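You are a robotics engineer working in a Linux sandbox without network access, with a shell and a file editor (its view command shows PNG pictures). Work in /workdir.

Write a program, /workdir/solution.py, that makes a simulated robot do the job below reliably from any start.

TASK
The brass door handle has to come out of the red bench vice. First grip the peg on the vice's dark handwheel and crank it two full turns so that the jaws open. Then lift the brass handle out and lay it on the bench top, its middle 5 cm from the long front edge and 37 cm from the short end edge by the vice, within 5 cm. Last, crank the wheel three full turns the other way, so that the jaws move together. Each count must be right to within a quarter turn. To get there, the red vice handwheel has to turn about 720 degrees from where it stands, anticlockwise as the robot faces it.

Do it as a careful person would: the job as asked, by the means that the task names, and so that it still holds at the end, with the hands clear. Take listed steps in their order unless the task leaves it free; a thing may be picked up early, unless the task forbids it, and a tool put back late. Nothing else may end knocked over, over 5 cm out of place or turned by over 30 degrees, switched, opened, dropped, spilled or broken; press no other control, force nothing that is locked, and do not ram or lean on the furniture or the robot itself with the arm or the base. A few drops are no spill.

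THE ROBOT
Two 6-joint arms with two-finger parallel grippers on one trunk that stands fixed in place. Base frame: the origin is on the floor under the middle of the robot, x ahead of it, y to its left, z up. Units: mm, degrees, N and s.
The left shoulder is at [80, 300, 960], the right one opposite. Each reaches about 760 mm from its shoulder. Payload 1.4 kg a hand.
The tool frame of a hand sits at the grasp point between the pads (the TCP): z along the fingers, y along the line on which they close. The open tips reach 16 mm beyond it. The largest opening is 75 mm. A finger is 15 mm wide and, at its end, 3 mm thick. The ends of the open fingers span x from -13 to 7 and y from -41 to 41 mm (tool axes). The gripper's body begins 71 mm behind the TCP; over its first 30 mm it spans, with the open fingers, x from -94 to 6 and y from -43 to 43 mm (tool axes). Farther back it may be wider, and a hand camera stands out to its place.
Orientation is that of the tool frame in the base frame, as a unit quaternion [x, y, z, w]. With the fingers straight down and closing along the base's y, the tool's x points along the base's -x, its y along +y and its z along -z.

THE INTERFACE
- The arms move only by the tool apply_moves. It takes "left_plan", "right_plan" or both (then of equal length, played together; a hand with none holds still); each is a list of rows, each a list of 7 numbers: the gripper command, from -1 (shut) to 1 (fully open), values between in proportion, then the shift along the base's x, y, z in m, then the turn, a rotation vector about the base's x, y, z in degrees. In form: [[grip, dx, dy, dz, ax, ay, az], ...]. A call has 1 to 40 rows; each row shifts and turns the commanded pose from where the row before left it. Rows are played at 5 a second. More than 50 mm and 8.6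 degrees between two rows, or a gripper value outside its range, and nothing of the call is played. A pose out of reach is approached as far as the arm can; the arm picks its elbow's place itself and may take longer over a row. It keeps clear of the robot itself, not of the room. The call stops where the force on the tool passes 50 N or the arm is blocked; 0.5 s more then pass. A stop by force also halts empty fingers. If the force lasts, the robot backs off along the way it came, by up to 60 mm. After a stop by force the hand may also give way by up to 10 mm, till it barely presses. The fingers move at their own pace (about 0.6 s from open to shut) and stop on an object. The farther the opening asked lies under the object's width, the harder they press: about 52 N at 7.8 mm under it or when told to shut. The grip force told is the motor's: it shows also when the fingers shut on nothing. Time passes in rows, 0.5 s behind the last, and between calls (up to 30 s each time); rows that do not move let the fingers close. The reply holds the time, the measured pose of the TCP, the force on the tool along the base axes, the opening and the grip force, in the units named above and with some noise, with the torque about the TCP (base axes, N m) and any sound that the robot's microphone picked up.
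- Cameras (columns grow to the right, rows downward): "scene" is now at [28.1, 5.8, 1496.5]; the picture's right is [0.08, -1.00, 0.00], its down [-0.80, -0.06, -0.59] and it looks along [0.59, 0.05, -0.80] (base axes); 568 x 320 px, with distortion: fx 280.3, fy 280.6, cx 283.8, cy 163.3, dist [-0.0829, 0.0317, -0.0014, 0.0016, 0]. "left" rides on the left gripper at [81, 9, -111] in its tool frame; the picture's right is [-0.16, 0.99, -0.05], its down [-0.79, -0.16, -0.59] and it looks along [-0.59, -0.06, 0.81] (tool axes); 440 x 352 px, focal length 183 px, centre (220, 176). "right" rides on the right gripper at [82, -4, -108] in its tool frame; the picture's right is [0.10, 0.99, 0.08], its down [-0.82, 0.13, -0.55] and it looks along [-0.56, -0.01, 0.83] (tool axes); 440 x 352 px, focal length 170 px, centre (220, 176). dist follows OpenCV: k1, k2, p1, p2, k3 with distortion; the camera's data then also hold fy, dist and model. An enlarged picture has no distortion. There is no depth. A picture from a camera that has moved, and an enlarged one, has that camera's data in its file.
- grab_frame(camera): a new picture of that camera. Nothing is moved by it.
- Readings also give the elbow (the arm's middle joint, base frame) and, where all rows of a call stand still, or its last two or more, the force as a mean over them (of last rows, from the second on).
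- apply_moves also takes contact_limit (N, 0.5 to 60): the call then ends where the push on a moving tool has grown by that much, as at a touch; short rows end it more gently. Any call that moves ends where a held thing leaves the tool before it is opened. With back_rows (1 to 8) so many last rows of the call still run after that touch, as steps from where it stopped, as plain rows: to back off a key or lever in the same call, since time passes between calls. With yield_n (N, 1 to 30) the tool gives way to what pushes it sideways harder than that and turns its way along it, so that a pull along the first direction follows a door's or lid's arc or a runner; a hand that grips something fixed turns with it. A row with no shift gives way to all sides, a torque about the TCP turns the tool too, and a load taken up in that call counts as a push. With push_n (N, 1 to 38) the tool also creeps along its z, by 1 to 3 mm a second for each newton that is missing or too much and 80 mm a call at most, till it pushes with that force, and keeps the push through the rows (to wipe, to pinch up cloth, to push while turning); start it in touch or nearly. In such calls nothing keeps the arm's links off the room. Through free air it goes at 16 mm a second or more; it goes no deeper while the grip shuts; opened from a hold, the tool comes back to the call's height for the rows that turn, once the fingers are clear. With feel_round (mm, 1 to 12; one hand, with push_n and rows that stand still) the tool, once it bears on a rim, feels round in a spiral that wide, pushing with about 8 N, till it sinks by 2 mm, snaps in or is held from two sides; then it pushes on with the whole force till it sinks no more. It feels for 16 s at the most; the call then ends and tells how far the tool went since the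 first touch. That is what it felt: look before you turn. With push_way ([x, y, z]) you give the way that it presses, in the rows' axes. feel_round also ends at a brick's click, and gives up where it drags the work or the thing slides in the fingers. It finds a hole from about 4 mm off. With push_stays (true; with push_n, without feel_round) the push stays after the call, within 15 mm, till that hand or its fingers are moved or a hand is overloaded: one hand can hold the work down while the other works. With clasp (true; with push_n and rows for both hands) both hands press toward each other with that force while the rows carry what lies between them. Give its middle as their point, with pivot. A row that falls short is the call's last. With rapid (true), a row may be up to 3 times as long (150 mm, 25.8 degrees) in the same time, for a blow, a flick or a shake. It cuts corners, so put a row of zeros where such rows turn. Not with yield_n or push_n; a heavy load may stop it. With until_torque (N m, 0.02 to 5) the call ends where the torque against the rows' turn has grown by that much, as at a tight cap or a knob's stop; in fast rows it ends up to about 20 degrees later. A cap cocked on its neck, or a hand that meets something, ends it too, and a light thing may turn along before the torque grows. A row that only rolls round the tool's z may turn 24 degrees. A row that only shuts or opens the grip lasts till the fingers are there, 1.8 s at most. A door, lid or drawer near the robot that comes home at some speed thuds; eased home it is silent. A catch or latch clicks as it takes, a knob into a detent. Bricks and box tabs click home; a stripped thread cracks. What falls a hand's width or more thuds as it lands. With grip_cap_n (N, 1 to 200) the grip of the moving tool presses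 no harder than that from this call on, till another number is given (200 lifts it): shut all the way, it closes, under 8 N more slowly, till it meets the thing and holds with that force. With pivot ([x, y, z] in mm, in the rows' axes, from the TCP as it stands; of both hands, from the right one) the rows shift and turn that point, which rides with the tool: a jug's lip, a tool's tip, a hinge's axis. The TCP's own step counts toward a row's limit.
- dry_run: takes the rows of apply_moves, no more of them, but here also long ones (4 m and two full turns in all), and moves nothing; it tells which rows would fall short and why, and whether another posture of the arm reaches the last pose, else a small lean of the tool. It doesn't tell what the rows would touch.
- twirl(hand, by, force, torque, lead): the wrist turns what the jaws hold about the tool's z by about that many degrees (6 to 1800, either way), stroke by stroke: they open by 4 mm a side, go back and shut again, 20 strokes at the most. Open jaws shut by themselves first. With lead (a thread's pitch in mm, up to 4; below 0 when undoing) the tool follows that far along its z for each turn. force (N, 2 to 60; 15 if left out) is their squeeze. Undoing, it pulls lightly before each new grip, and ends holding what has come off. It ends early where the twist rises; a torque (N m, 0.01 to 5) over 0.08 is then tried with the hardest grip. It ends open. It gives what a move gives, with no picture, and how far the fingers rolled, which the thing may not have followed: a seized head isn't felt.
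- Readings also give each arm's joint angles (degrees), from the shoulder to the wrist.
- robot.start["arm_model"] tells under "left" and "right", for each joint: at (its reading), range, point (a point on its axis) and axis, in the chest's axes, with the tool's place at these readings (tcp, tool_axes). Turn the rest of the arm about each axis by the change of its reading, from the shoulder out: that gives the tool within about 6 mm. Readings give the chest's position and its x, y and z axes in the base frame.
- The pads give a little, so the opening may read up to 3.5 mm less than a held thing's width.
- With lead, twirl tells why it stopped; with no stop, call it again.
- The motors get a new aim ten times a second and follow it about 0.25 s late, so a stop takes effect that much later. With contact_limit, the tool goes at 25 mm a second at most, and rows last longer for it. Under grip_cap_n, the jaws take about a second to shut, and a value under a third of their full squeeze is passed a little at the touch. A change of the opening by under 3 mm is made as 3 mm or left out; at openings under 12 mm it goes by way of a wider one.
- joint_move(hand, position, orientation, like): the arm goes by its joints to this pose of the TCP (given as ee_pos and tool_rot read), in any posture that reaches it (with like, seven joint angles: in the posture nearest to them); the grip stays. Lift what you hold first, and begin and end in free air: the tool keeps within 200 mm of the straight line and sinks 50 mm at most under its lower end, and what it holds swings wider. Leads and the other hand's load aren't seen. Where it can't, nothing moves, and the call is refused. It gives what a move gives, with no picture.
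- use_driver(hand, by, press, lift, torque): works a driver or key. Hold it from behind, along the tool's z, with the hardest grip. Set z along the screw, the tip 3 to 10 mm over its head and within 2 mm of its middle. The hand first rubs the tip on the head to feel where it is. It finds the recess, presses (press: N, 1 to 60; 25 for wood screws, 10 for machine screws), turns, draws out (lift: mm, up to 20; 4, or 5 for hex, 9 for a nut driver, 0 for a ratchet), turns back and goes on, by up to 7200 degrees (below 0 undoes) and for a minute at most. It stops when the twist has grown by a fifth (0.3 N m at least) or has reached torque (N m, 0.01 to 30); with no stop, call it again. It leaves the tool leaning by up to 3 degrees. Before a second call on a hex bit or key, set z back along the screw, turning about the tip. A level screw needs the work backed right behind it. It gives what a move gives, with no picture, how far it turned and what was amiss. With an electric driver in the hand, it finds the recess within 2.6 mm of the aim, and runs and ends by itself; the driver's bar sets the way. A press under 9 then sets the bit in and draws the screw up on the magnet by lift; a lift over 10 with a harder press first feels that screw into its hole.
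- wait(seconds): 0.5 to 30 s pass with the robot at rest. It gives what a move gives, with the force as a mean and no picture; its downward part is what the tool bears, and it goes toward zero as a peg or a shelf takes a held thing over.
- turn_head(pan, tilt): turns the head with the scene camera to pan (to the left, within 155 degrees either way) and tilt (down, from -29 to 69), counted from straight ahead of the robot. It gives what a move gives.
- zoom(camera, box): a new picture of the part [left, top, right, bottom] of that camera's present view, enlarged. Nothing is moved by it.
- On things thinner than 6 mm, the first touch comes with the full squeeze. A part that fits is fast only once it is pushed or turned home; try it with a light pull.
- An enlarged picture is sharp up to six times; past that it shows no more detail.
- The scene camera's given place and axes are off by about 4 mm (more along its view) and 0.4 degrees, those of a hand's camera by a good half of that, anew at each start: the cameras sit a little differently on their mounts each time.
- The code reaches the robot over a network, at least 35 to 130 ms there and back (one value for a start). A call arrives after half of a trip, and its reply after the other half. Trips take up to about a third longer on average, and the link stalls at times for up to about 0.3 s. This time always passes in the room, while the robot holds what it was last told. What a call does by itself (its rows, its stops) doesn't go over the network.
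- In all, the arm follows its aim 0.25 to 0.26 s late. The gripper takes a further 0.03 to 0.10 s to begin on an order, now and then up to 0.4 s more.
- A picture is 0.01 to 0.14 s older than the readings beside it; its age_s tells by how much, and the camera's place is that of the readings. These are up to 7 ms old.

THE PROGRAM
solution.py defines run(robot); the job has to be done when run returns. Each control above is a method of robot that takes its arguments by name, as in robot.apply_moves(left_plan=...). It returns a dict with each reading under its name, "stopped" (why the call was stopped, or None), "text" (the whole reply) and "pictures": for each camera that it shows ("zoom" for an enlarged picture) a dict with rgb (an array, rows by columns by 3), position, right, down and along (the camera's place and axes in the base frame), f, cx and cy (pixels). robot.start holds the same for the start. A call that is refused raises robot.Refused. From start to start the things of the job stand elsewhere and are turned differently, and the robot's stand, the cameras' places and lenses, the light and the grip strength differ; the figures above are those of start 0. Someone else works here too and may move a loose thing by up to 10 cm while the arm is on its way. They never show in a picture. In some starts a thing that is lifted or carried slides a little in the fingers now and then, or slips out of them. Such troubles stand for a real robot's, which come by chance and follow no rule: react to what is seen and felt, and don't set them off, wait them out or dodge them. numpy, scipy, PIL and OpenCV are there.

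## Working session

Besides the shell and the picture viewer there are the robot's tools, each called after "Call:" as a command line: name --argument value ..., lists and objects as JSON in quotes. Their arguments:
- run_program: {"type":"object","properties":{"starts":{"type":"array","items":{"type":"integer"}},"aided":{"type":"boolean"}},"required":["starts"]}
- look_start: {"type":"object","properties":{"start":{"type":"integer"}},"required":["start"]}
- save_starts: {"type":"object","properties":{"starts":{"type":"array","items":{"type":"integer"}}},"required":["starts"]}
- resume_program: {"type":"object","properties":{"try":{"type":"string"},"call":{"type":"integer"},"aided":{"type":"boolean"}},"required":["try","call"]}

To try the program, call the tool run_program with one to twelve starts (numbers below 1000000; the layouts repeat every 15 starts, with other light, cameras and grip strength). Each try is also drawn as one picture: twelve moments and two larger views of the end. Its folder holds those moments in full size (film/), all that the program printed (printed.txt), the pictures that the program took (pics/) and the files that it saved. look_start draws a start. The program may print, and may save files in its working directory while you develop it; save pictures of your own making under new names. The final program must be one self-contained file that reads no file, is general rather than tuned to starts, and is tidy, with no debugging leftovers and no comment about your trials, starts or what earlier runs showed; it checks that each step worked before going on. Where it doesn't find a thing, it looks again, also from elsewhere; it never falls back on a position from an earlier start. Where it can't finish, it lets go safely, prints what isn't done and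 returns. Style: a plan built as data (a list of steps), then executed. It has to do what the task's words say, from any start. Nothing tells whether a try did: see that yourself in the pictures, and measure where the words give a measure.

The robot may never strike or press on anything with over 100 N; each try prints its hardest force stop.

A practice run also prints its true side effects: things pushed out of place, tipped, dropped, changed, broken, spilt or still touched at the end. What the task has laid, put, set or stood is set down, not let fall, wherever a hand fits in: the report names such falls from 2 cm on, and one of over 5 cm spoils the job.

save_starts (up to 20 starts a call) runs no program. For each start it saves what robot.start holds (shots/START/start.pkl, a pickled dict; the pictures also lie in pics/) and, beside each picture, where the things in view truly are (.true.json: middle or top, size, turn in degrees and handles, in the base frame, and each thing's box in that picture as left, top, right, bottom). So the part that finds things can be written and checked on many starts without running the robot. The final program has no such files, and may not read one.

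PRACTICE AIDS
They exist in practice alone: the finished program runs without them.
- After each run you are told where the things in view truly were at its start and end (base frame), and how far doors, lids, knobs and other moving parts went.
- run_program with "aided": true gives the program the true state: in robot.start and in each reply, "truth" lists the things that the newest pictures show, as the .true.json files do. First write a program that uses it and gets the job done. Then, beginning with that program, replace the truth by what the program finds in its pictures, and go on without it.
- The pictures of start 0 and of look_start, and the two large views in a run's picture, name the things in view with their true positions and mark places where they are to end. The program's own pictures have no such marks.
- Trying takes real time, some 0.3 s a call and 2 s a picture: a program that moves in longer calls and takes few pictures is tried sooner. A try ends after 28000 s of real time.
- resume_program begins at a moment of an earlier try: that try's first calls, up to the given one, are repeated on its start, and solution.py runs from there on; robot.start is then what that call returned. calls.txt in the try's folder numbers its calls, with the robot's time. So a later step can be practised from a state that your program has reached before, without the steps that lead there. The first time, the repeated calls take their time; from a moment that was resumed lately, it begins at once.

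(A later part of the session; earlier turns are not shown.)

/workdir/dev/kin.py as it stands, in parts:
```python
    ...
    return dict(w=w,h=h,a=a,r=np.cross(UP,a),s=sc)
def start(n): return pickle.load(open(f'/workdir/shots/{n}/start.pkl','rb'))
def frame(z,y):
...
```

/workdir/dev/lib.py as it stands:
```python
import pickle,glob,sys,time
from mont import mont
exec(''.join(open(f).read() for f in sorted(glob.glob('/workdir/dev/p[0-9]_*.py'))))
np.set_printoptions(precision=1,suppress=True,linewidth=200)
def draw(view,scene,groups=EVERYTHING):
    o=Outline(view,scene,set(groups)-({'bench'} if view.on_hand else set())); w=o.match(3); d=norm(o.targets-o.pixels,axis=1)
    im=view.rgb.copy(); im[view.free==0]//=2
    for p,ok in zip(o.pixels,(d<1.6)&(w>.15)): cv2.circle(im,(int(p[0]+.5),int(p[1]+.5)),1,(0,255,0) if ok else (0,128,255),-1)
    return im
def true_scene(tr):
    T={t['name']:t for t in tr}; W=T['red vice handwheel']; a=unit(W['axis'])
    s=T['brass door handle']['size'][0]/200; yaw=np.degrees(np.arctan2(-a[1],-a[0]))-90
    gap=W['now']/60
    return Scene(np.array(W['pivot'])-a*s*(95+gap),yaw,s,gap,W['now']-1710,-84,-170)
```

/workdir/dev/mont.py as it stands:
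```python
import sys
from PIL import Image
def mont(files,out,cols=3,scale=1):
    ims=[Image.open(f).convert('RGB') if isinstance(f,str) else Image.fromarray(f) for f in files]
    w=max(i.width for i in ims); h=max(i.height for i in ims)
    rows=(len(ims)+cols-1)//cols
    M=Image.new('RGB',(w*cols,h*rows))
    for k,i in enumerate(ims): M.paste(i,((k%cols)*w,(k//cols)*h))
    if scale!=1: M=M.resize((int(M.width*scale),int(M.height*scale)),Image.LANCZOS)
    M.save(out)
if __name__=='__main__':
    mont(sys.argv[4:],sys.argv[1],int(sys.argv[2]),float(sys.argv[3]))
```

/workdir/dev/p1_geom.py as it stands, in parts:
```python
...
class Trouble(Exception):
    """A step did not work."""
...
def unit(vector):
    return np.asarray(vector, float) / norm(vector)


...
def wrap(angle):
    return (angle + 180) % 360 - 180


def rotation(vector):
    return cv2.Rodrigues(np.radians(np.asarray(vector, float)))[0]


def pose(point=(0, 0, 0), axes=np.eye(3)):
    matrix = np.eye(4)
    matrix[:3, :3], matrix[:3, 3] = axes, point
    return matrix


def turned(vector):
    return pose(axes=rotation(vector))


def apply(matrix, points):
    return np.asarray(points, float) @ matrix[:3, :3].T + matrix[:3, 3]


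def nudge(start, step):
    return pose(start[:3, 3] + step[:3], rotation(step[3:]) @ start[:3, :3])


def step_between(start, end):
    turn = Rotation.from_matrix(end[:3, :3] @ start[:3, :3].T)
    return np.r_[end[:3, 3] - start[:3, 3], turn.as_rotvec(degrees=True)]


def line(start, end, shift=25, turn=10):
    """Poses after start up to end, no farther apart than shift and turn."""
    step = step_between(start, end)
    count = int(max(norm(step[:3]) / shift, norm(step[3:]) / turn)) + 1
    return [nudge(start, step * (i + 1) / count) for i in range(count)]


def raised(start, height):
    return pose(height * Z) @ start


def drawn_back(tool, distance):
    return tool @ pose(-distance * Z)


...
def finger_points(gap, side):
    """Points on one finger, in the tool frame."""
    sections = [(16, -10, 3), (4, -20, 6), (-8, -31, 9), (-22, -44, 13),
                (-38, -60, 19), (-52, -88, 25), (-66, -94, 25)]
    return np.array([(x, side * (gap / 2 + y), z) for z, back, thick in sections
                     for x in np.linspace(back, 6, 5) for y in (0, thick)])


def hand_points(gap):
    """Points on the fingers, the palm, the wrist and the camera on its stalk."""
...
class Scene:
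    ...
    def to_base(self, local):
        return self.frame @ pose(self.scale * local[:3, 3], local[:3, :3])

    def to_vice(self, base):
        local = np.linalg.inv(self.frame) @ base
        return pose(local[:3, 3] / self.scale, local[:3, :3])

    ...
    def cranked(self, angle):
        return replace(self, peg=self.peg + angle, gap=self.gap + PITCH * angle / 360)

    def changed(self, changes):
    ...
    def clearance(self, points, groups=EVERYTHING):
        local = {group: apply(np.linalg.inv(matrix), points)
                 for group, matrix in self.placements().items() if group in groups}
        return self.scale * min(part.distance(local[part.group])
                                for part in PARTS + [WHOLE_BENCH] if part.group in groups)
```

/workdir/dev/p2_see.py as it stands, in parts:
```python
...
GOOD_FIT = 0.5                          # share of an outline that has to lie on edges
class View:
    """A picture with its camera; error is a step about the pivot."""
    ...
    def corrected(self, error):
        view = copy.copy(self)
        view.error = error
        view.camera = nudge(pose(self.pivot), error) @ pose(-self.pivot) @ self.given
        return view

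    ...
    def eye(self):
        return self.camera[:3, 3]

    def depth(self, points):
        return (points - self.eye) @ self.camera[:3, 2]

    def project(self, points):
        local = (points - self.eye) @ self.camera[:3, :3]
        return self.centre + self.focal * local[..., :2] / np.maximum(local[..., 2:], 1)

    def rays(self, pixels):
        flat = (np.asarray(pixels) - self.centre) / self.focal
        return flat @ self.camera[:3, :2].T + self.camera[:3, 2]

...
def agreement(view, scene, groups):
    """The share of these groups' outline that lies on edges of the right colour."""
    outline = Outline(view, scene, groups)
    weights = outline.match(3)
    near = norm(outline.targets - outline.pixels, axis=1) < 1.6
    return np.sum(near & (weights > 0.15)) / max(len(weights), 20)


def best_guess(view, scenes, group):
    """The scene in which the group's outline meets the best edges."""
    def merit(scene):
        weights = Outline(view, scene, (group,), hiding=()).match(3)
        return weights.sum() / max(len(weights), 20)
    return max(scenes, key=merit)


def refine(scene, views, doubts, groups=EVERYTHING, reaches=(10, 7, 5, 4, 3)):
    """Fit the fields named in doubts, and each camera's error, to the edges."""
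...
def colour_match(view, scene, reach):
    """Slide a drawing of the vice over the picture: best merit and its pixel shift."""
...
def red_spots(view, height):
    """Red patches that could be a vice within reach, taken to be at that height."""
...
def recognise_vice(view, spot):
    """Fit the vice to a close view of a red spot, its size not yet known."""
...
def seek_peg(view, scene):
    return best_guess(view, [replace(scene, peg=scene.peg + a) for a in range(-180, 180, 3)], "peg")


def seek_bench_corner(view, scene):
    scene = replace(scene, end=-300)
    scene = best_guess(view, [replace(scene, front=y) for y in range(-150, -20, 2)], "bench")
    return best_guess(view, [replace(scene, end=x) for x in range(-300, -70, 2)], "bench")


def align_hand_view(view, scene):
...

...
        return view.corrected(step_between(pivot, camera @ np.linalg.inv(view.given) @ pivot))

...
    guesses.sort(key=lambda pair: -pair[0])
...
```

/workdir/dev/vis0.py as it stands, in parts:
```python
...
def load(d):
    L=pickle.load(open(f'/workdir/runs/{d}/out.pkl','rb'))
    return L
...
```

View /tmp/a.png

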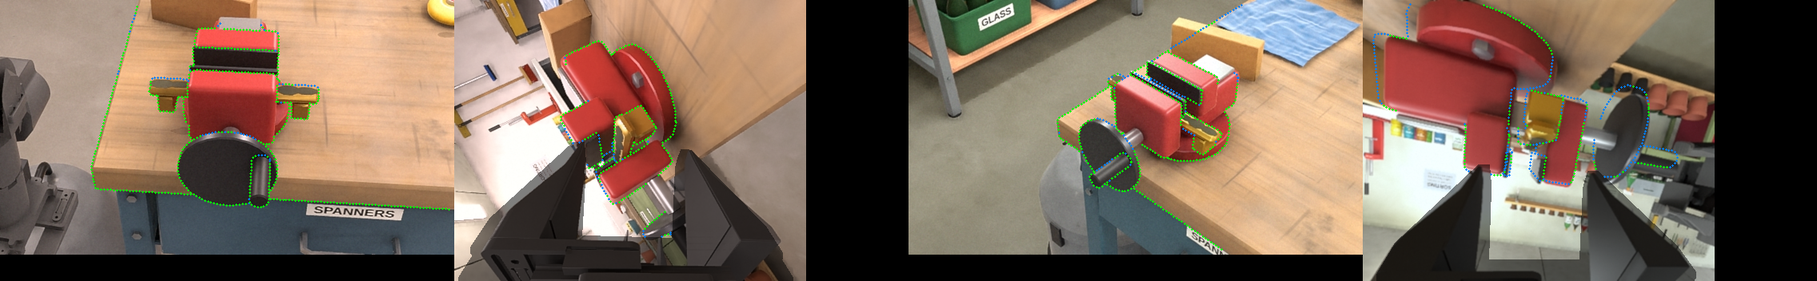

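```bash
cd /workdir/dev; python3 - <<'E'
s=open('p2_see.py').read()
i=s.index('def align_hand_view')
s=s[:i]+'''def align_hand_view(view, scene):
    """Turn and shift a hand's camera till the vice lies where it is seen."""
    middle, pivot, guesses = scene.point("slide", (0, -30, 10)), pose(view.pivot), []

    def placed(camera):
        return view.corrected(step_between(pivot, camera @ np.linalg.inv(view.given) @ pivot))

    sight = middle - view.eye
    for farther, roll in itertools.product(np.linspace(-0.16, 0.16, 9), (-7, -3.5, 0, 3.5, 7)):
        moved = placed(nudge(view.camera, np.r_[-farther * sight, roll * unit(sight)]))
        merit, shift = colour_match(moved, scene, 80)
        seen = unit(moved.rays(moved.project(middle) + shift))
        swing = np.r_[0, 0, 0, np.degrees(np.cross(seen, unit(sight)))]
        guesses.append((merit, placed(nudge(moved.camera, swing))))
    guesses.sort(key=lambda pair: -pair[0])
    fits = [refine(scene, [guess], {}, VICE, (20, 14, 10, 7, 5, 4))[1][0] for _, guess in guesses[:4]]
    return max(fits, key=lambda fit: agreement(fit, scene, VICE))


'''
open('p2_see.py','w').write(s)
E
python3 t1.py | sed -n 8,14p
cat > p3_arm.py <<'E'
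# ---------------------------------------------------------------------- arms

WIDE_OPEN = 75
JOINTS = [0, 1, 3, 4, 5, 6]     # the readings that are real joints


class Arm:
    """One arm. Its poses are true ones: the readings plus the error last seen."""

    def __init__(self, robot, side):
        self.robot, self.side, self.reply = robot, side, robot.start
        model = robot.start["arm_model"][side]
        chest = pose(robot.start["chest position"], np.transpose(robot.start["chest axes"]))
        self.zero = np.array(model["at"])[JOINTS]
        self.lowest, self.highest = np.array(model["range"])[JOINTS].T
        self.pivots = apply(chest, model["point"])[JOINTS]
        self.axes = [chest[:3, :3] @ unit(model["axis"][i]) for i in JOINTS]
        self.model_tool = chest @ pose(model["tcp"], np.transpose(model["tool_axes"]))
        self.aim = self.reading         # the commanded pose
        self.error = np.zeros(6)        # from the reading to the true pose
        self.trim = np.zeros(6)         # added to commands against sag and friction
        self.opening = self.gap

    @property
    def reading(self):
        axes = Rotation.from_quat(self.reply[f"{self.side}_tool_rot"]).as_matrix()
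        return pose(self.reply[f"{self.side}_ee_pos"], axes)

    @property
    def tool(self):
        return nudge(self.reading, self.error)

    @property
    def gap(self):
        return self.reply[f"{self.side}_finger_gap"]

    @property
    def angles(self):
        return np.array(self.reply[f"{self.side}_joint angles"])[JOINTS]

    def forward(self, angles):
        """The tool's pose and the joints' points and axes at these angles."""
        moved, points, axes = np.eye(4), [], []
        for point, axis, change in zip(self.pivots, self.axes, angles - self.zero):
            points.append(apply(moved, point))
            axes.append(moved[:3, :3] @ axis)
            turn = rotation(change * axis)
            moved = moved @ pose(point - turn @ point, turn)
        return moved @ self.model_tool, np.array(points), np.array(axes)

    def solve(self, tool, angles=None):
        """Joint angles for a pose and their least room to a limit (-1: out of reach)."""
        wanted = nudge(tool, -self.error)
        if angles is None:
            way = apply(wanted, -180 * Z) - self.pivots[0]
            angles = np.array([np.degrees(np.arctan2(way[1], way[0])) * self.axes[0][2], 20, 100, 0, 90, 0])
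        for _ in range(25):
            reached, points, axes = self.forward(angles)
            miss = step_between(reached, wanted) * (1, 1, 1, 3, 3, 3)
            if norm(miss) < 1:
                straight_elbow = angles[2] - 15
                return angles, min(*(angles - self.lowest), *(self.highest - angles), straight_elbow)
            slopes = np.c_[np.radians(np.cross(axes, reached[:3, 3] - points)), 3 * axes]
            change = np.linalg.solve(slopes @ slopes.T + 0.02 * np.eye(6), slopes @ miss)
            angles = np.clip(angles + change * min(1, 30 / abs(change).max()), self.lowest, self.highest)
        return angles, -1

    def room(self, tools, angles=None):
        """The least room to a joint's limit along these poses."""
        least = np.inf
        for tool in tools:
            angles, room = self.solve(tool, angles)
            least = min(least, room)
            if least < 0:
                break
        return least

    def rest_pose(self, swing=35):
        """High up and swung outward, out of the head camera's way."""
        outward = swing if self.side == "left" else -swing
        return (pose(self.pivots[0]) @ turned(outward * Z) @ pose((330, 0, 130)) @ turned(150 * Y))

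    def play(self, steps, **options):
        """Play steps as rows; False if the robot stopped early."""
        grip = 2 * min(self.opening, WIDE_OPEN) / WIDE_OPEN - 1
        for first in range(0, len(steps), 40):
            batch = steps[first:first + 40]
            rows = [np.r_[grip, step[:3] / 1000, step[3:]].tolist() for step in batch]
            self.reply = self.robot.apply_moves(**{f"{self.side}_plan": rows}, **options)
            for step in batch:
                self.aim = nudge(self.aim, step)
            if self.reply["stopped"] or "out of reach" in self.reply["text"]:
                self.aim = self.reading
                return False
        return True

    def move(self, tools, speed=120, **options):
        """Go through the poses at about that many mm a second."""
        steps, last = [], self.aim
        for tool in tools:
            for command in line(last, nudge(nudge(tool, -self.error), self.trim), speed / 5, 8.5):
                steps.append(step_between(last, command))
                last = command
        return self.play(steps, **options)

    def settle(self, tool, within=2.0, tries=5):
        """Trim the command till the soft arm rests at the pose; return the miss."""
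        for _ in range(tries):
            miss = step_between(self.tool, tool)
            if norm(miss[:3]) < within and norm(miss[3:]) < within or norm(self.trim[:3]) > 70:
                break
            self.trim = self.trim + 0.8 * miss
            self.move([tool], 60)
        return norm(step_between(self.tool, tool)[:3])

    def relax(self):
        self.trim = np.zeros(6)

    def set_fingers(self, opening, rows=3):
        self.opening = opening
        self.play([np.zeros(6)] * rows)

    def route(self, scene, goal):
        """Poses that lead to the goal within reach and clear of the bench and the vice."""
        start, hand = self.tool, hand_points(WIDE_OPEN)
        ends = [min(scene.clearance(apply(tool, hand)) - 3, 30) for tool in (start, goal)]
        halfway = nudge(start, step_between(start, goal) / 2)
        detours = [[]] + [[raised(halfway, up)] for up in (60, 120)]
        detours += [[raised(start, first), raised(goal, last)]
                    for first, last in itertools.product((0, 60, 120), repeat=2)]
        detours += [[raised(start, first), self.rest_pose(swing), raised(goal, last)]
                    for swing, first, last in itertools.product((0, 35), (0, 100), (0, 60))]
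        for detour in detours:
            stops = [start, *detour, goal]
            tools = [tool for a, b in zip(stops, stops[1:]) for tool in line(a, b)]
            needed = [min(30, *(room + 0.15 * norm(tool[:3, 3] - end[:3, 3])
                                for room, end in zip(ends, (start, goal)))) for tool in tools]
            if (all(scene.clearance(apply(tool, hand)) > room for tool, room in zip(tools, needed))
                    and self.room(tools, self.angles) > 1):
                return stops[1:]
        raise Trouble(f"the {self.side} arm has no clear way")

    def travel(self, scene, goal):
        """Take the open, empty hand to the goal."""
        self.relax()
        self.opening = WIDE_OPEN
        for _ in range(2):
            if self.move(self.route(scene, goal)):
                break
        if norm(step_between(self.tool, goal)[:3]) > 25:
            raise Trouble(f"the {self.side} arm was stopped on its way")


E
cat > p4_job.py <<'E'
# ------------------------------------------------------------------- looking

WHEEL_DOUBTS = {"gap": 4, "peg": 6}
FIRST_DOUBTS = {"origin": (40, 40, 40), "yaw": 3, "front": 5, "end": 5,
                "handle": (10, 5, 0.5, 2, 2, 3), **WHEEL_DOUBTS}


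class Job:
    """The robot and what it knows so far."""

    def __init__(self, robot):
        self.robot = robot
        self.arms = [Arm(robot, side) for side in ("left", "right")]
        self.wide = View(robot.start["pictures"]["scene"])
        self.scene = None
        self.first_view = None      # the head's close view of the vice
        self.wheel_goal = None      # the peg's angle that the turns so far should give
        self.carry = None

    def turn_head(self, pan, tilt):
        self.robot.turn_head(pan=float(np.clip(pan, -150, 150)), tilt=float(np.clip(tilt, -25, 68)))
        self.wide = View(self.robot.grab_frame(camera="scene")["pictures"]["scene"])

    def face(self, point, aside=0):
        way = unit(point - self.wide.eye)
        if aside or way @ self.wide.camera[:3, 2] < 0.99:
            self.turn_head(np.degrees(np.arctan2(way[1], way[0])) + aside, -np.degrees(np.arcsin(way[2])))

    def zoom(self, camera, size, pixel, times):
        half = size / times / 2
        middle = np.clip(pixel, half, size - half)
        frame = [int(value) for value in np.r_[middle - half, middle + half]]
        return self.robot.zoom(camera=camera, box=frame)["pictures"]["zoom"]

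    def head_view(self, point, height=300, aside=0):
        """An enlarged picture round the point that spans about that many mm."""
        self.face(point, aside)
        wide = self.wide
        times = np.clip(wide.size[1] * wide.depth(point) / wide.focal / height, 1.1, 6)
        return View(self.zoom("scene", wide.size, wide.project(point), times))

    def hand_view(self, arm, point, times=1.5):
        """An enlarged picture round the point from the hand's camera."""
        at_start = View(self.robot.start["pictures"][arm.side])
        in_hand = apply(np.linalg.inv(arm.tool), point)
        pixel = at_start.project(apply(arm.model_tool, in_hand))
        arm.reply = self.robot.wait(seconds=0.5)
        picture = self.zoom(arm.side, at_start.size, pixel, times)
        return View(picture, arm.reading, arm.gap).corrected(arm.error)

    def rest(self, arm, swing=35):
        if norm(step_between(arm.tool, arm.rest_pose(swing))[:3]) > 30:
            arm.travel(self.scene, arm.rest_pose(swing))


def search_vice(job):
    """Look all round for the vice; True once it is recognised."""
    for pan in (None, 0, 50, -50, 100, -100):
        if pan is not None:
            job.turn_head(pan, 45)
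        for spot in red_spots(job.wide, job.robot.start["chest position"][2])[:3]:
            view = job.head_view(spot, 380)
            scene = recognise_vice(view, spot)
            if min(agreement(view, scene, (group,)) for group in ("body", "slide")) > GOOD_FIT:
                job.scene = seek_bench_corner(view, seek_peg(view, scene))
                return True
    return False


def find_vice(job):
    if search_vice(job):
        return
    for arm in job.arms:        # an arm may hide it
        arm.move([raised(arm.tool, 130), arm.rest_pose()], contact_limit=20)
    if not search_vice(job):
        raise Trouble("no vice is in sight")


def clear_hands(job):
    for arm in job.arms:
        job.rest(arm)


def survey(job):
    """Fit the vice, its peg, the handle and the bench's corner with the arms out of the way."""
    for aside, swing in ((0, 35), (12, 70), (-12, 0)):
        for arm in job.arms:
            job.rest(arm, swing)
        view = job.head_view(job.scene.point("body", (-20, -40, 0)), 320, aside)
        scene, _ = refine(job.scene, [view], FIRST_DOUBTS, ("body", "slide"))
        scene = seek_bench_corner(view, seek_peg(view, scene))
        scene = best_guess(view, [scene.changed({"handle": np.r_[x, np.zeros(5)]})
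                                  for x in range(-30, 31, 2)], "handle")
        scene, (view,) = refine(scene, [view], FIRST_DOUBTS, reaches=(6, 5, 4, 3))
        if min(agreement(view, scene, (group,)) for group in EVERYTHING) > 0.8 * GOOD_FIT:
            job.scene, job.first_view, job.wheel_goal = scene, view, scene.peg
            return
    raise Trouble("the peg, the handle and the bench's corner were not all made out")


def read_wheel(job, arm):
    """See how far the wheel has turned: by the peg's angle, and in whole turns by the jaws' gap."""
    expected = job.scene
    for aside, swing in ((0, 35), (12, 70), (-12, 0)):
        job.rest(arm, swing)
        view = job.head_view(expected.point("body", (0, -50, 0)), 260, aside)
        scene, (view,) = refine(expected, [view], WHEEL_DOUBTS, ("body", "slide"))
        scene, (view,) = refine(seek_peg(view, scene), [view], WHEEL_DOUBTS, VICE, (5, 4, 3))
        if min(agreement(view, scene, (group,)) for group in VICE) > 0.8 * GOOD_FIT:
            by_peg = scene.peg - expected.peg
            whole_turns = round((scene.gap - expected.gap) / PITCH - by_peg / 360)
            job.scene = expected.cranked(by_peg + 360 * whole_turns)
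            return
    raise Trouble("the wheel could not be read")


def calibrate(job, arm, tools, point, doubts):
    """Learn the hand's error from a picture of the vice, taken from the first pose that serves."""
    for tool in tools:
        arm.travel(job.scene, tool)
        view = align_hand_view(job.hand_view(arm, point), job.scene)
        if job.first_view is None:
            scene, (view,) = refine(job.scene, [view], doubts)
        else:       # a second line of sight tells the size of things
            scene, (view, _) = refine(job.scene, [view, job.first_view], {**FIRST_DOUBTS, "scale": 0.04})
        if agreement(view, scene, VICE) > GOOD_FIT and norm(view.error / view.doubt) < 5:
            job.scene, job.first_view, arm.error = scene, None, view.error
            return view
    raise Trouble(f"the {arm.side} hand's camera did not make out the vice")


# ------------------------------------------------------------------ cranking
# The peg is fixed to the wheel, so the hand has to roll with it: the wheel is
# cranked in strokes, and between them the open hand rolls back round the peg.

LONGEST_STROKE = 180


def peg_grip(scene, roll, tilt, short=0):
    """The hand's pose on the peg (or short of it), tilted and then rolled round the peg."""
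    place = scene.to_vice(pose(scene.point("peg", (CRANK_RADIUS, PEG_END + 20 - short, 0))))
    axes = rotation(-roll * Y) @ rotation(-tilt * X) @ np.column_stack([-Z, -X, Y])
    return scene.to_base(pose(place[:3, 3], axes)) @ pose((6, 0, 3))


def stroke_poses(scene, roll, tilt, angle, every=7.5):
    return [peg_grip(scene.cranked(a), roll + a, tilt)
            for a in np.linspace(0, angle, int(np.ceil(abs(angle) / every)) + 1)]


def plan_stroke(arm, scene, remaining):
    """Roll, tilt and angle of the longest stroke that the arm can make."""
    for longest in range(LONGEST_STROKE, 0, -30):
        angle = remaining / np.ceil(abs(remaining) / (longest + 8))
        for tilt in (0, 15, 30):
            rolls = [middle - angle / 2 for middle in (0, -15, 15, -30, 30)]
            room, roll = max((arm.room(stroke_poses(scene, r, tilt, angle, 30)), r) for r in rolls)
            if room > 7:
                return roll, tilt, angle
    raise Trouble("the wheel is out of reach")


def crank_arm(job):
    """The arm that reaches round the wheel most easily."""
    def ease(arm):
        return max(arm.room([peg_grip(job.scene.cranked(a), 0, tilt) for a in range(0, 360, 60)])
                   for tilt in (0, 15, 30))
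    return max(job.arms, key=ease)


def reach_peg(job, arm):
    """Look at the peg from the hand, then put the open fingers round it."""
    looks = [peg_grip(job.scene, roll, tilt, 85) for roll in (0, -30, 30) for tilt in (15, 30, 45, 60)]
    looks = [tool for tool in looks if arm.room([tool]) > 7][:4]
    calibrate(job, arm, looks, job.scene.point("slide", (0, -90, 0)), {})
    roll, tilt, _ = plan_stroke(arm, job.scene, job.wheel_goal - job.scene.peg)
    for way_in in ((roll, tilt), (0, 15), (0, 30)):
        tools = [peg_grip(job.scene, *way_in, short) for short in (55, 25, 0)]
        if arm.room(tools) > 5:
            arm.travel(job.scene, tools[0])
            arm.settle(tools[0], 3)
            arm.move(tools, 50)
            return way_in
    raise Trouble("the peg is out of reach")


def make_stroke(job, arm, held):
    """Roll back from the (roll, tilt) held, grip and crank. Returns those at the end, and success."""
    roll, tilt, angle = plan_stroke(arm, job.scene, job.wheel_goal - job.scene.peg)
    count = int(norm(np.subtract(held, (roll, tilt))) / 8) + 2
    arm.relax()
    arm.move([peg_grip(job.scene, *between) for between in np.linspace(held, (roll, tilt), count)])
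    if arm.settle(peg_grip(job.scene, roll, tilt), 3) > 10:
        return (roll, tilt), False
    before = arm.tool
    arm.set_fingers(0)
    went_well = holds_peg(job, arm)
    if went_well:
        arm.relax()
        went_well = arm.move(stroke_poses(job.scene, roll, tilt, angle)) and holds_peg(job, arm)
    rolled = -step_between(before, arm.tool)[3:] @ job.scene.frame[:3, 1]
    rolled = angle / 2 + wrap(rolled - angle / 2)
    job.scene = job.scene.cranked(rolled)
    arm.set_fingers(WIDE_OPEN)
    return (roll + rolled, tilt), went_well and abs(rolled) > abs(angle) / 2


def holds_peg(job, arm):
    return abs(arm.gap - 2 * PEG_RADIUS * job.scene.scale) < 4


def leave_peg(job, arm, held):
    for way_out in (held, (0, 15), (0, 30)):
        tools = [peg_grip(job.scene, *between) for between in np.linspace(held, way_out, 6)]
        tools += [peg_grip(job.scene, *way_out, short) for short in (30, 60)]
        if arm.room(tools) > 3:
            break
    arm.relax()
    arm.move(tools, 80)


def crank(job, turns):
    """Crank the wheel by its peg; turns above zero are anticlockwise and open the jaws."""
    job.wheel_goal += 360 * turns
    arm = crank_arm(job)
    for _ in range(5):
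        held, went_well = reach_peg(job, arm), True
        while went_well and abs(job.wheel_goal - job.scene.peg) > 12:
            held, went_well = make_stroke(job, arm, held)
        leave_peg(job, arm, held)
        read_wheel(job, arm)
        if abs(job.wheel_goal - job.scene.peg) < 30:
            return
    raise Trouble(f"the wheel is {abs(job.wheel_goal - job.scene.peg):.0f} degrees off its count")


E
cat > p5_handle.py <<'E'
# ---------------------------------------------------------------- the handle

DIAGONAL = 53       # slant at which the fingers close across the handle's diagonal
SLANTS = (0, DIAGONAL)
LEANS = range(-60, 61, 10)


@dataclass(eq=False)
class Carry:
    """Which arm holds the handle, and the tool's pose in the handle's frame."""

    arm: Arm
    grip: np.ndarray
    width: float

    def tool(self, scene, handle):
        return scene.to_base(handle @ self.grip)


def handle_grip(along, slant, lean, flip):
    """Fingers closing across the handle: slanted round it, leaning along it."""
    axes = rotation(slant * X) @ rotation(lean * Y) @ np.column_stack([-flip * X, flip * Y, -Z])
    if slant:
        return pose((along, -1, 0), axes) @ pose((3, 0, -4)), 42
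    return pose((along, 0, -4), axes) @ pose((3, 0, -2)), 2 * HALF_WIDTH


def lifted(handle):
    """The handle straight above its place, its feet clear of the jaws."""
    return raised(handle, JAW_TOP + HALF_HEIGHT + 20 - handle[2, 3])


def resting_place(scene, from_front, from_end):
    return pose((scene.end + from_end / scene.scale, scene.front + from_front / scene.scale,
                 BENCH_TOP + HALF_HEIGHT))


def plan_carry(job, goal):
    """The arm and grip with the most room to take the handle to the goal."""
    scene, options = job.scene, []
    for arm, along, slant, lean, flip in itertools.product(
            job.arms, (-FOOT_AT, FOOT_AT), SLANTS, LEANS, (-1, 1)):
        carry = Carry(arm, *handle_grip(along, slant, lean, flip))
        tools = [carry.tool(scene, h) for h in (scene.handle, lifted(scene.handle), lifted(goal), goal)]
        hand = hand_points(carry.width + 22)
        clear = min(scene.clearance(apply(tools[0], hand), VICE + ("bench",)),
                    scene.clearance(apply(tools[-1], hand), VICE),
                    scene.clearance(apply(tools[-1], hand[hand[:, 2] < -45]), ("bench",)))
        if clear > 5:
            room = arm.room([drawn_back(tools[0], 70), *tools, drawn_back(tools[-1], 50)])
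            if room > 5:
                options.append((min(room, 25) + 2 * min(clear, 14) - abs(lean) / 10, carry, (arm.side,along,slant,lean,flip,room,clear)))
    if not options:
        raise Trouble("no arm can take the handle to its place")
    job.options = sorted(options, key=lambda option: -option[0])
    return max(options, key=lambda option: option[0])[1]


E
cat > t2.py <<'E'
from lib import *
import json
class R: pass
for n in (0,1,2,3,4,5,8,10,12,14):
    r=R(); r.start=pickle.load(open(f'/workdir/shots/{n}/start.pkl','rb')); j=Job(r); t=time.time()
    j.scene=s=true_scene(json.load(open(f'/workdir/shots/{n}/pics/000_scene.true.json'))['things'])
    rt=[len(a.route(s,a.rest_pose())) for a in j.arms]
    a=crank_arm(j); st=[]; rem=720
    while abs(rem)>5:
        ro,ti,an=plan_stroke(a,s,rem); st.append(f'{ro:.0f}/{ti}/{an:.0f}'); rem-=an; s=s.cranked(an)
    j.scene=replace(s,handle=pose((0,-21,10))); print(n,rt,a.side,*st,round(time.time()-t,1))
    try:
        plan_carry(j,resting_place(s,50,370)); print('    ',*[' '.join(str(x if isinstance(x,str) else round(x)) for x in o[2])+' |' for o in j.options[:5]])
    except Trouble as e: print(e)
E
python3 t2.py
```

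```text
008_start2 1 [  3.7   0.3 -10.6] [   0.    29.7   28.7  -83.2 -167.1] [ -0.2 -21.5  10. ] [0.82, 0.75, 0.72, 0.8, 0.76] 0.5 0.7
  scale 0.991 1.0 [-1.1  1.6 -5.2] [-3.4 -3.4 -4.  -1.8  0.8  2.1]
    [-3.2 -1.  -6.8 -2.1  0.6  1.1] 0.9
    [-3.3 -3.4 -3.9 -2.   0.9  2.1] 0.92
    [-2.9 -4.8  0.3 -0.   1.   2. ] 0.8
    [-3.9  5.5  4.1 -2.9 -6.4  1.8] 0.75
    [-3.6  6.9  5.7 -3.2 -6.5  1.9] 0.75
0 [1, 1] left -102/0/144 -102/0/144 -57/0/144 -87/15/144 -42/0/144 0.3
     right 80 53 10 1 14 12 |
1 [1, 1] left -90/0/180 -90/0/180 -90/0/180 -90/0/180 0.2
no arm can take the handle to its place
2 [1, 1] left -90/0/180 -90/0/180 -90/0/180 -90/0/180 0.2
no arm can take the handle to its place
3 [1, 2] left -90/0/180 -90/0/180 -90/0/180 -75/0/180 0.2
no arm can take the handle to its place
4 [1, 2] left -90/0/180 -90/0/180 -90/0/180 -90/0/180 0.2
no arm can take the handle to its place
5 [1, 1] left -105/15/180 -90/15/180 -105/15/180 -90/30/180 0.4
no arm can take the handle to its place
8 [1, 2] left -90/0/180 -90/0/180 -90/0/180 -90/0/180 0.2
no arm can take the handle to its place
10 [1, 1] left -105/15/180 -75/0/180 -105/15/180 -75/0/180 0.2
     right 80 53 10 1 10 12 |
12 [1, 2] left -90/0/180 -90/0/180 -90/0/180 -90/0/180 0.2
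no arm can take the handle to its place
14 [2, 1] left -30/15/90 -63/15/126 -48/15/126 -32/30/94 -47/15/94 -47/15/94 -17/15/94 1.5
     left 80 53 10 1 20 12 | left 80 53 0 1 13 19 |
```

```bash
cd /workdir/dev; cat > t3.py <<'E'
from lib import *
import json
class R: pass
def job(n):
    r=R(); r.start=pickle.load(open(f'/workdir/shots/{n}/start.pkl','rb')); j=Job(r)
    s=true_scene(json.load(open(f'/workdir/shots/{n}/pics/000_scene.true.json'))['things'])
    j.scene=replace(s.cranked(720),handle=pose((0,-21,10))); return j
NS=(0,5,10,1,2,3,4,8,12,14)
J=[job(n) for n in NS]; s=J[0].scene; goal=resting_place(s,50,370)
print(NS)
for along,flip in ((80,-1),(-80,1),(80,1),(-80,-1)):
  for slant in (0,30,42,53):
    for lean in range(-60,61,10):
        c=Carry(None,*handle_grip(along,slant,lean,flip)); hand=hand_points(c.width+22)
        t0,t1=c.tool(s,s.handle),c.tool(s,goal); nf=2*len(finger_points(1,1))
        cl=np.array([s.clearance(apply(t0,hand[:nf]),VICE),s.clearance(apply(t0,hand[nf:]),VICE+('bench',)),s.clearance(apply(t1,hand),VICE),s.clearance(apply(t1,hand[hand[:,2]<-45]),('bench',)),s.clearance(apply(t1,hand),('bench',))])
        if cl[:4].min()<-4: continue
        o=[]
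        for j in J:
            tools=[c.tool(j.scene,h) for h in (s.handle,lifted(s.handle),lifted(goal),goal)]
            rr=[(a.room([drawn_back(tools[0],70),*tools]),a.side[0]) for a in j.arms]; m=max(rr); o.append('%s%2d'%(m[1],m[0]) if m[0]>0 else ' - ')
        if set(o)!={' - '}: print(along,flip,slant,lean,cl.round(),*o)
E
python3 t3.py
```

```text
(0, 5, 10, 1, 2, 3, 4, 8, 12, 14)
80 -1 0 50 [ 15.  56. 198.   3.  -3.]  -   -   -  r16  -   -   -   -  r38  - 
80 -1 30 20 [ -2.  18. 158.  31. -13.]  -   -   -   -   -   -   -   -   -  l14
80 -1 30 30 [  4.  27. 174.  27. -13.]  -   -   -   -   -   -   -   -  r27 l 7
80 -1 30 40 [ 15.  39. 191.  21. -13.]  -   -   -  r33  -   -   -   -  r36  - 
80 -1 30 50 [ 16.  52. 200.   0. -13.]  -   -   -  r35 r34 r32 r18 r31 r29  - 
80 -1 42 20 [  0.  14. 164.  27. -17.]  -   -   -   -   -   -   -   -  r18 l15
80 -1 42 30 [  7.  20. 179.  23. -17.]  -   -   -  r26  -   -   -   -  r35 l 7
80 -1 42 40 [ 13.  35. 196.  17. -18.]  -   -   -  r34 r28 r24 r 2 r23 r28  - 
80 -1 42 50 [ 17.  49. 200.  -2. -17.]  -   -   -  r28 r37 r35 r39 r36 r22  - 
80 -1 53 20 [  0.   0. 164.  21. -20.]  -   -   -  r12  -   -   -   -  r36 l16
80 -1 53 40 [  2.  20. 196.  12. -20.] r27 r18 r30 r28 r37 r35 r33 r36 r21  - 
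80 -1 53 50 [ 16.  38. 201.  -3. -20.] r23 r29 r29 r23 r32 r29 r34 r30 r17  - 
80 1 30 -10 [ 11.   9. 112.  35. -12.]  -   -   -   -   -   -   -   -   -  l 4
80 1 30 0 [ 21.  21. 132.  37. -11.]  -   -   -   -   -   -   -   -   -  l11
80 1 30 10 [ 19.  34. 152.  23. -12.]  -   -   -   -   -   -   -   -   -  l17
80 1 30 20 [ 17.  46. 174.  12. -12.]  -   -   -   -   -   -   -   -   -  l21
80 1 30 30 [ 16.  55. 197.   3. -13.]  -   -   -   -   -   -   -   -   -  l20
80 1 42 -10 [ 13.   9. 110.  29. -16.]  -   -   -   -   -   -   -   -   -  l 3
80 1 42 0 [ 21.  22. 130.  31. -15.]  -   -   -   -   -   -   -   -   -  l11
80 1 42 10 [ 19.  31. 150.  20. -16.]  -   -   -   -   -   -   -   -   -  l18
80 1 42 20 [ 17.  42. 173.   9. -17.]  -   -   -   -   -   -   -   -   -  l21
80 1 42 30 [ 16.  52. 197.  -3. -17.]  -   -   -   -   -   -   -   -   -  l25
80 1 53 -10 [ 12.   9. 108.  24. -19.]  -   -   -   -   -   -   -   -   -  l 4
80 1 53 0 [ 21.  19. 128.  25. -18.]  -   -   -   -   -   -   -   -   -  l13
80 1 53 10 [ 19.  12. 148.  16. -19.] r14  -  r 9  -   -   -   -   -   -  l19
80 1 53 20 [ 18.  23. 170.   4. -19.] r16 r 7 r13  -   -   -   -   -   -  l22
-80 -1 42 20 [  4.  -3.   5.  27. -17.]  -   -   -   -   -   -   -   -   -  l39
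-80 -1 53 20 [  3.  -3.   5.  21. -20.]  -   -   -   -   -   -   -   -   -  l29
```

```bash
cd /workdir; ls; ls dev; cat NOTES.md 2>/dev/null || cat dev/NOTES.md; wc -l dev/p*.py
```

```text
dev
pics
runs
shots
solution.py
start0
NOTES.md
base.py
e1.py
e2.py
e3.py
e4.py
e5.py
kin.py
lib.py
mont.py
p1_geom.py
p2_see.py
p3_arm.py
p4_job.py
p5_handle.py
reach.py
reach2.py
reach3.py
t1.py
t2.py
t3.py
v4.py
vis0.py
vis1.py
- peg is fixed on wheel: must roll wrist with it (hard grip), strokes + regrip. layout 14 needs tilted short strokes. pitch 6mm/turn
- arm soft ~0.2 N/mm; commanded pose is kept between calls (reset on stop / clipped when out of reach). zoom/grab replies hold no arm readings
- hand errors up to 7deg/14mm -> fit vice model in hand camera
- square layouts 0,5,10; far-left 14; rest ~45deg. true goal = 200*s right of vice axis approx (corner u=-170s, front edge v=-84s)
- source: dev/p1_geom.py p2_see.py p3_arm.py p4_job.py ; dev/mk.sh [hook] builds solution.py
  225 dev/p1_geom.py
  297 dev/p2_see.py
  153 dev/p3_arm.py
  236 dev/p4_job.py
   58 dev/p5_handle.py
  969 total
```

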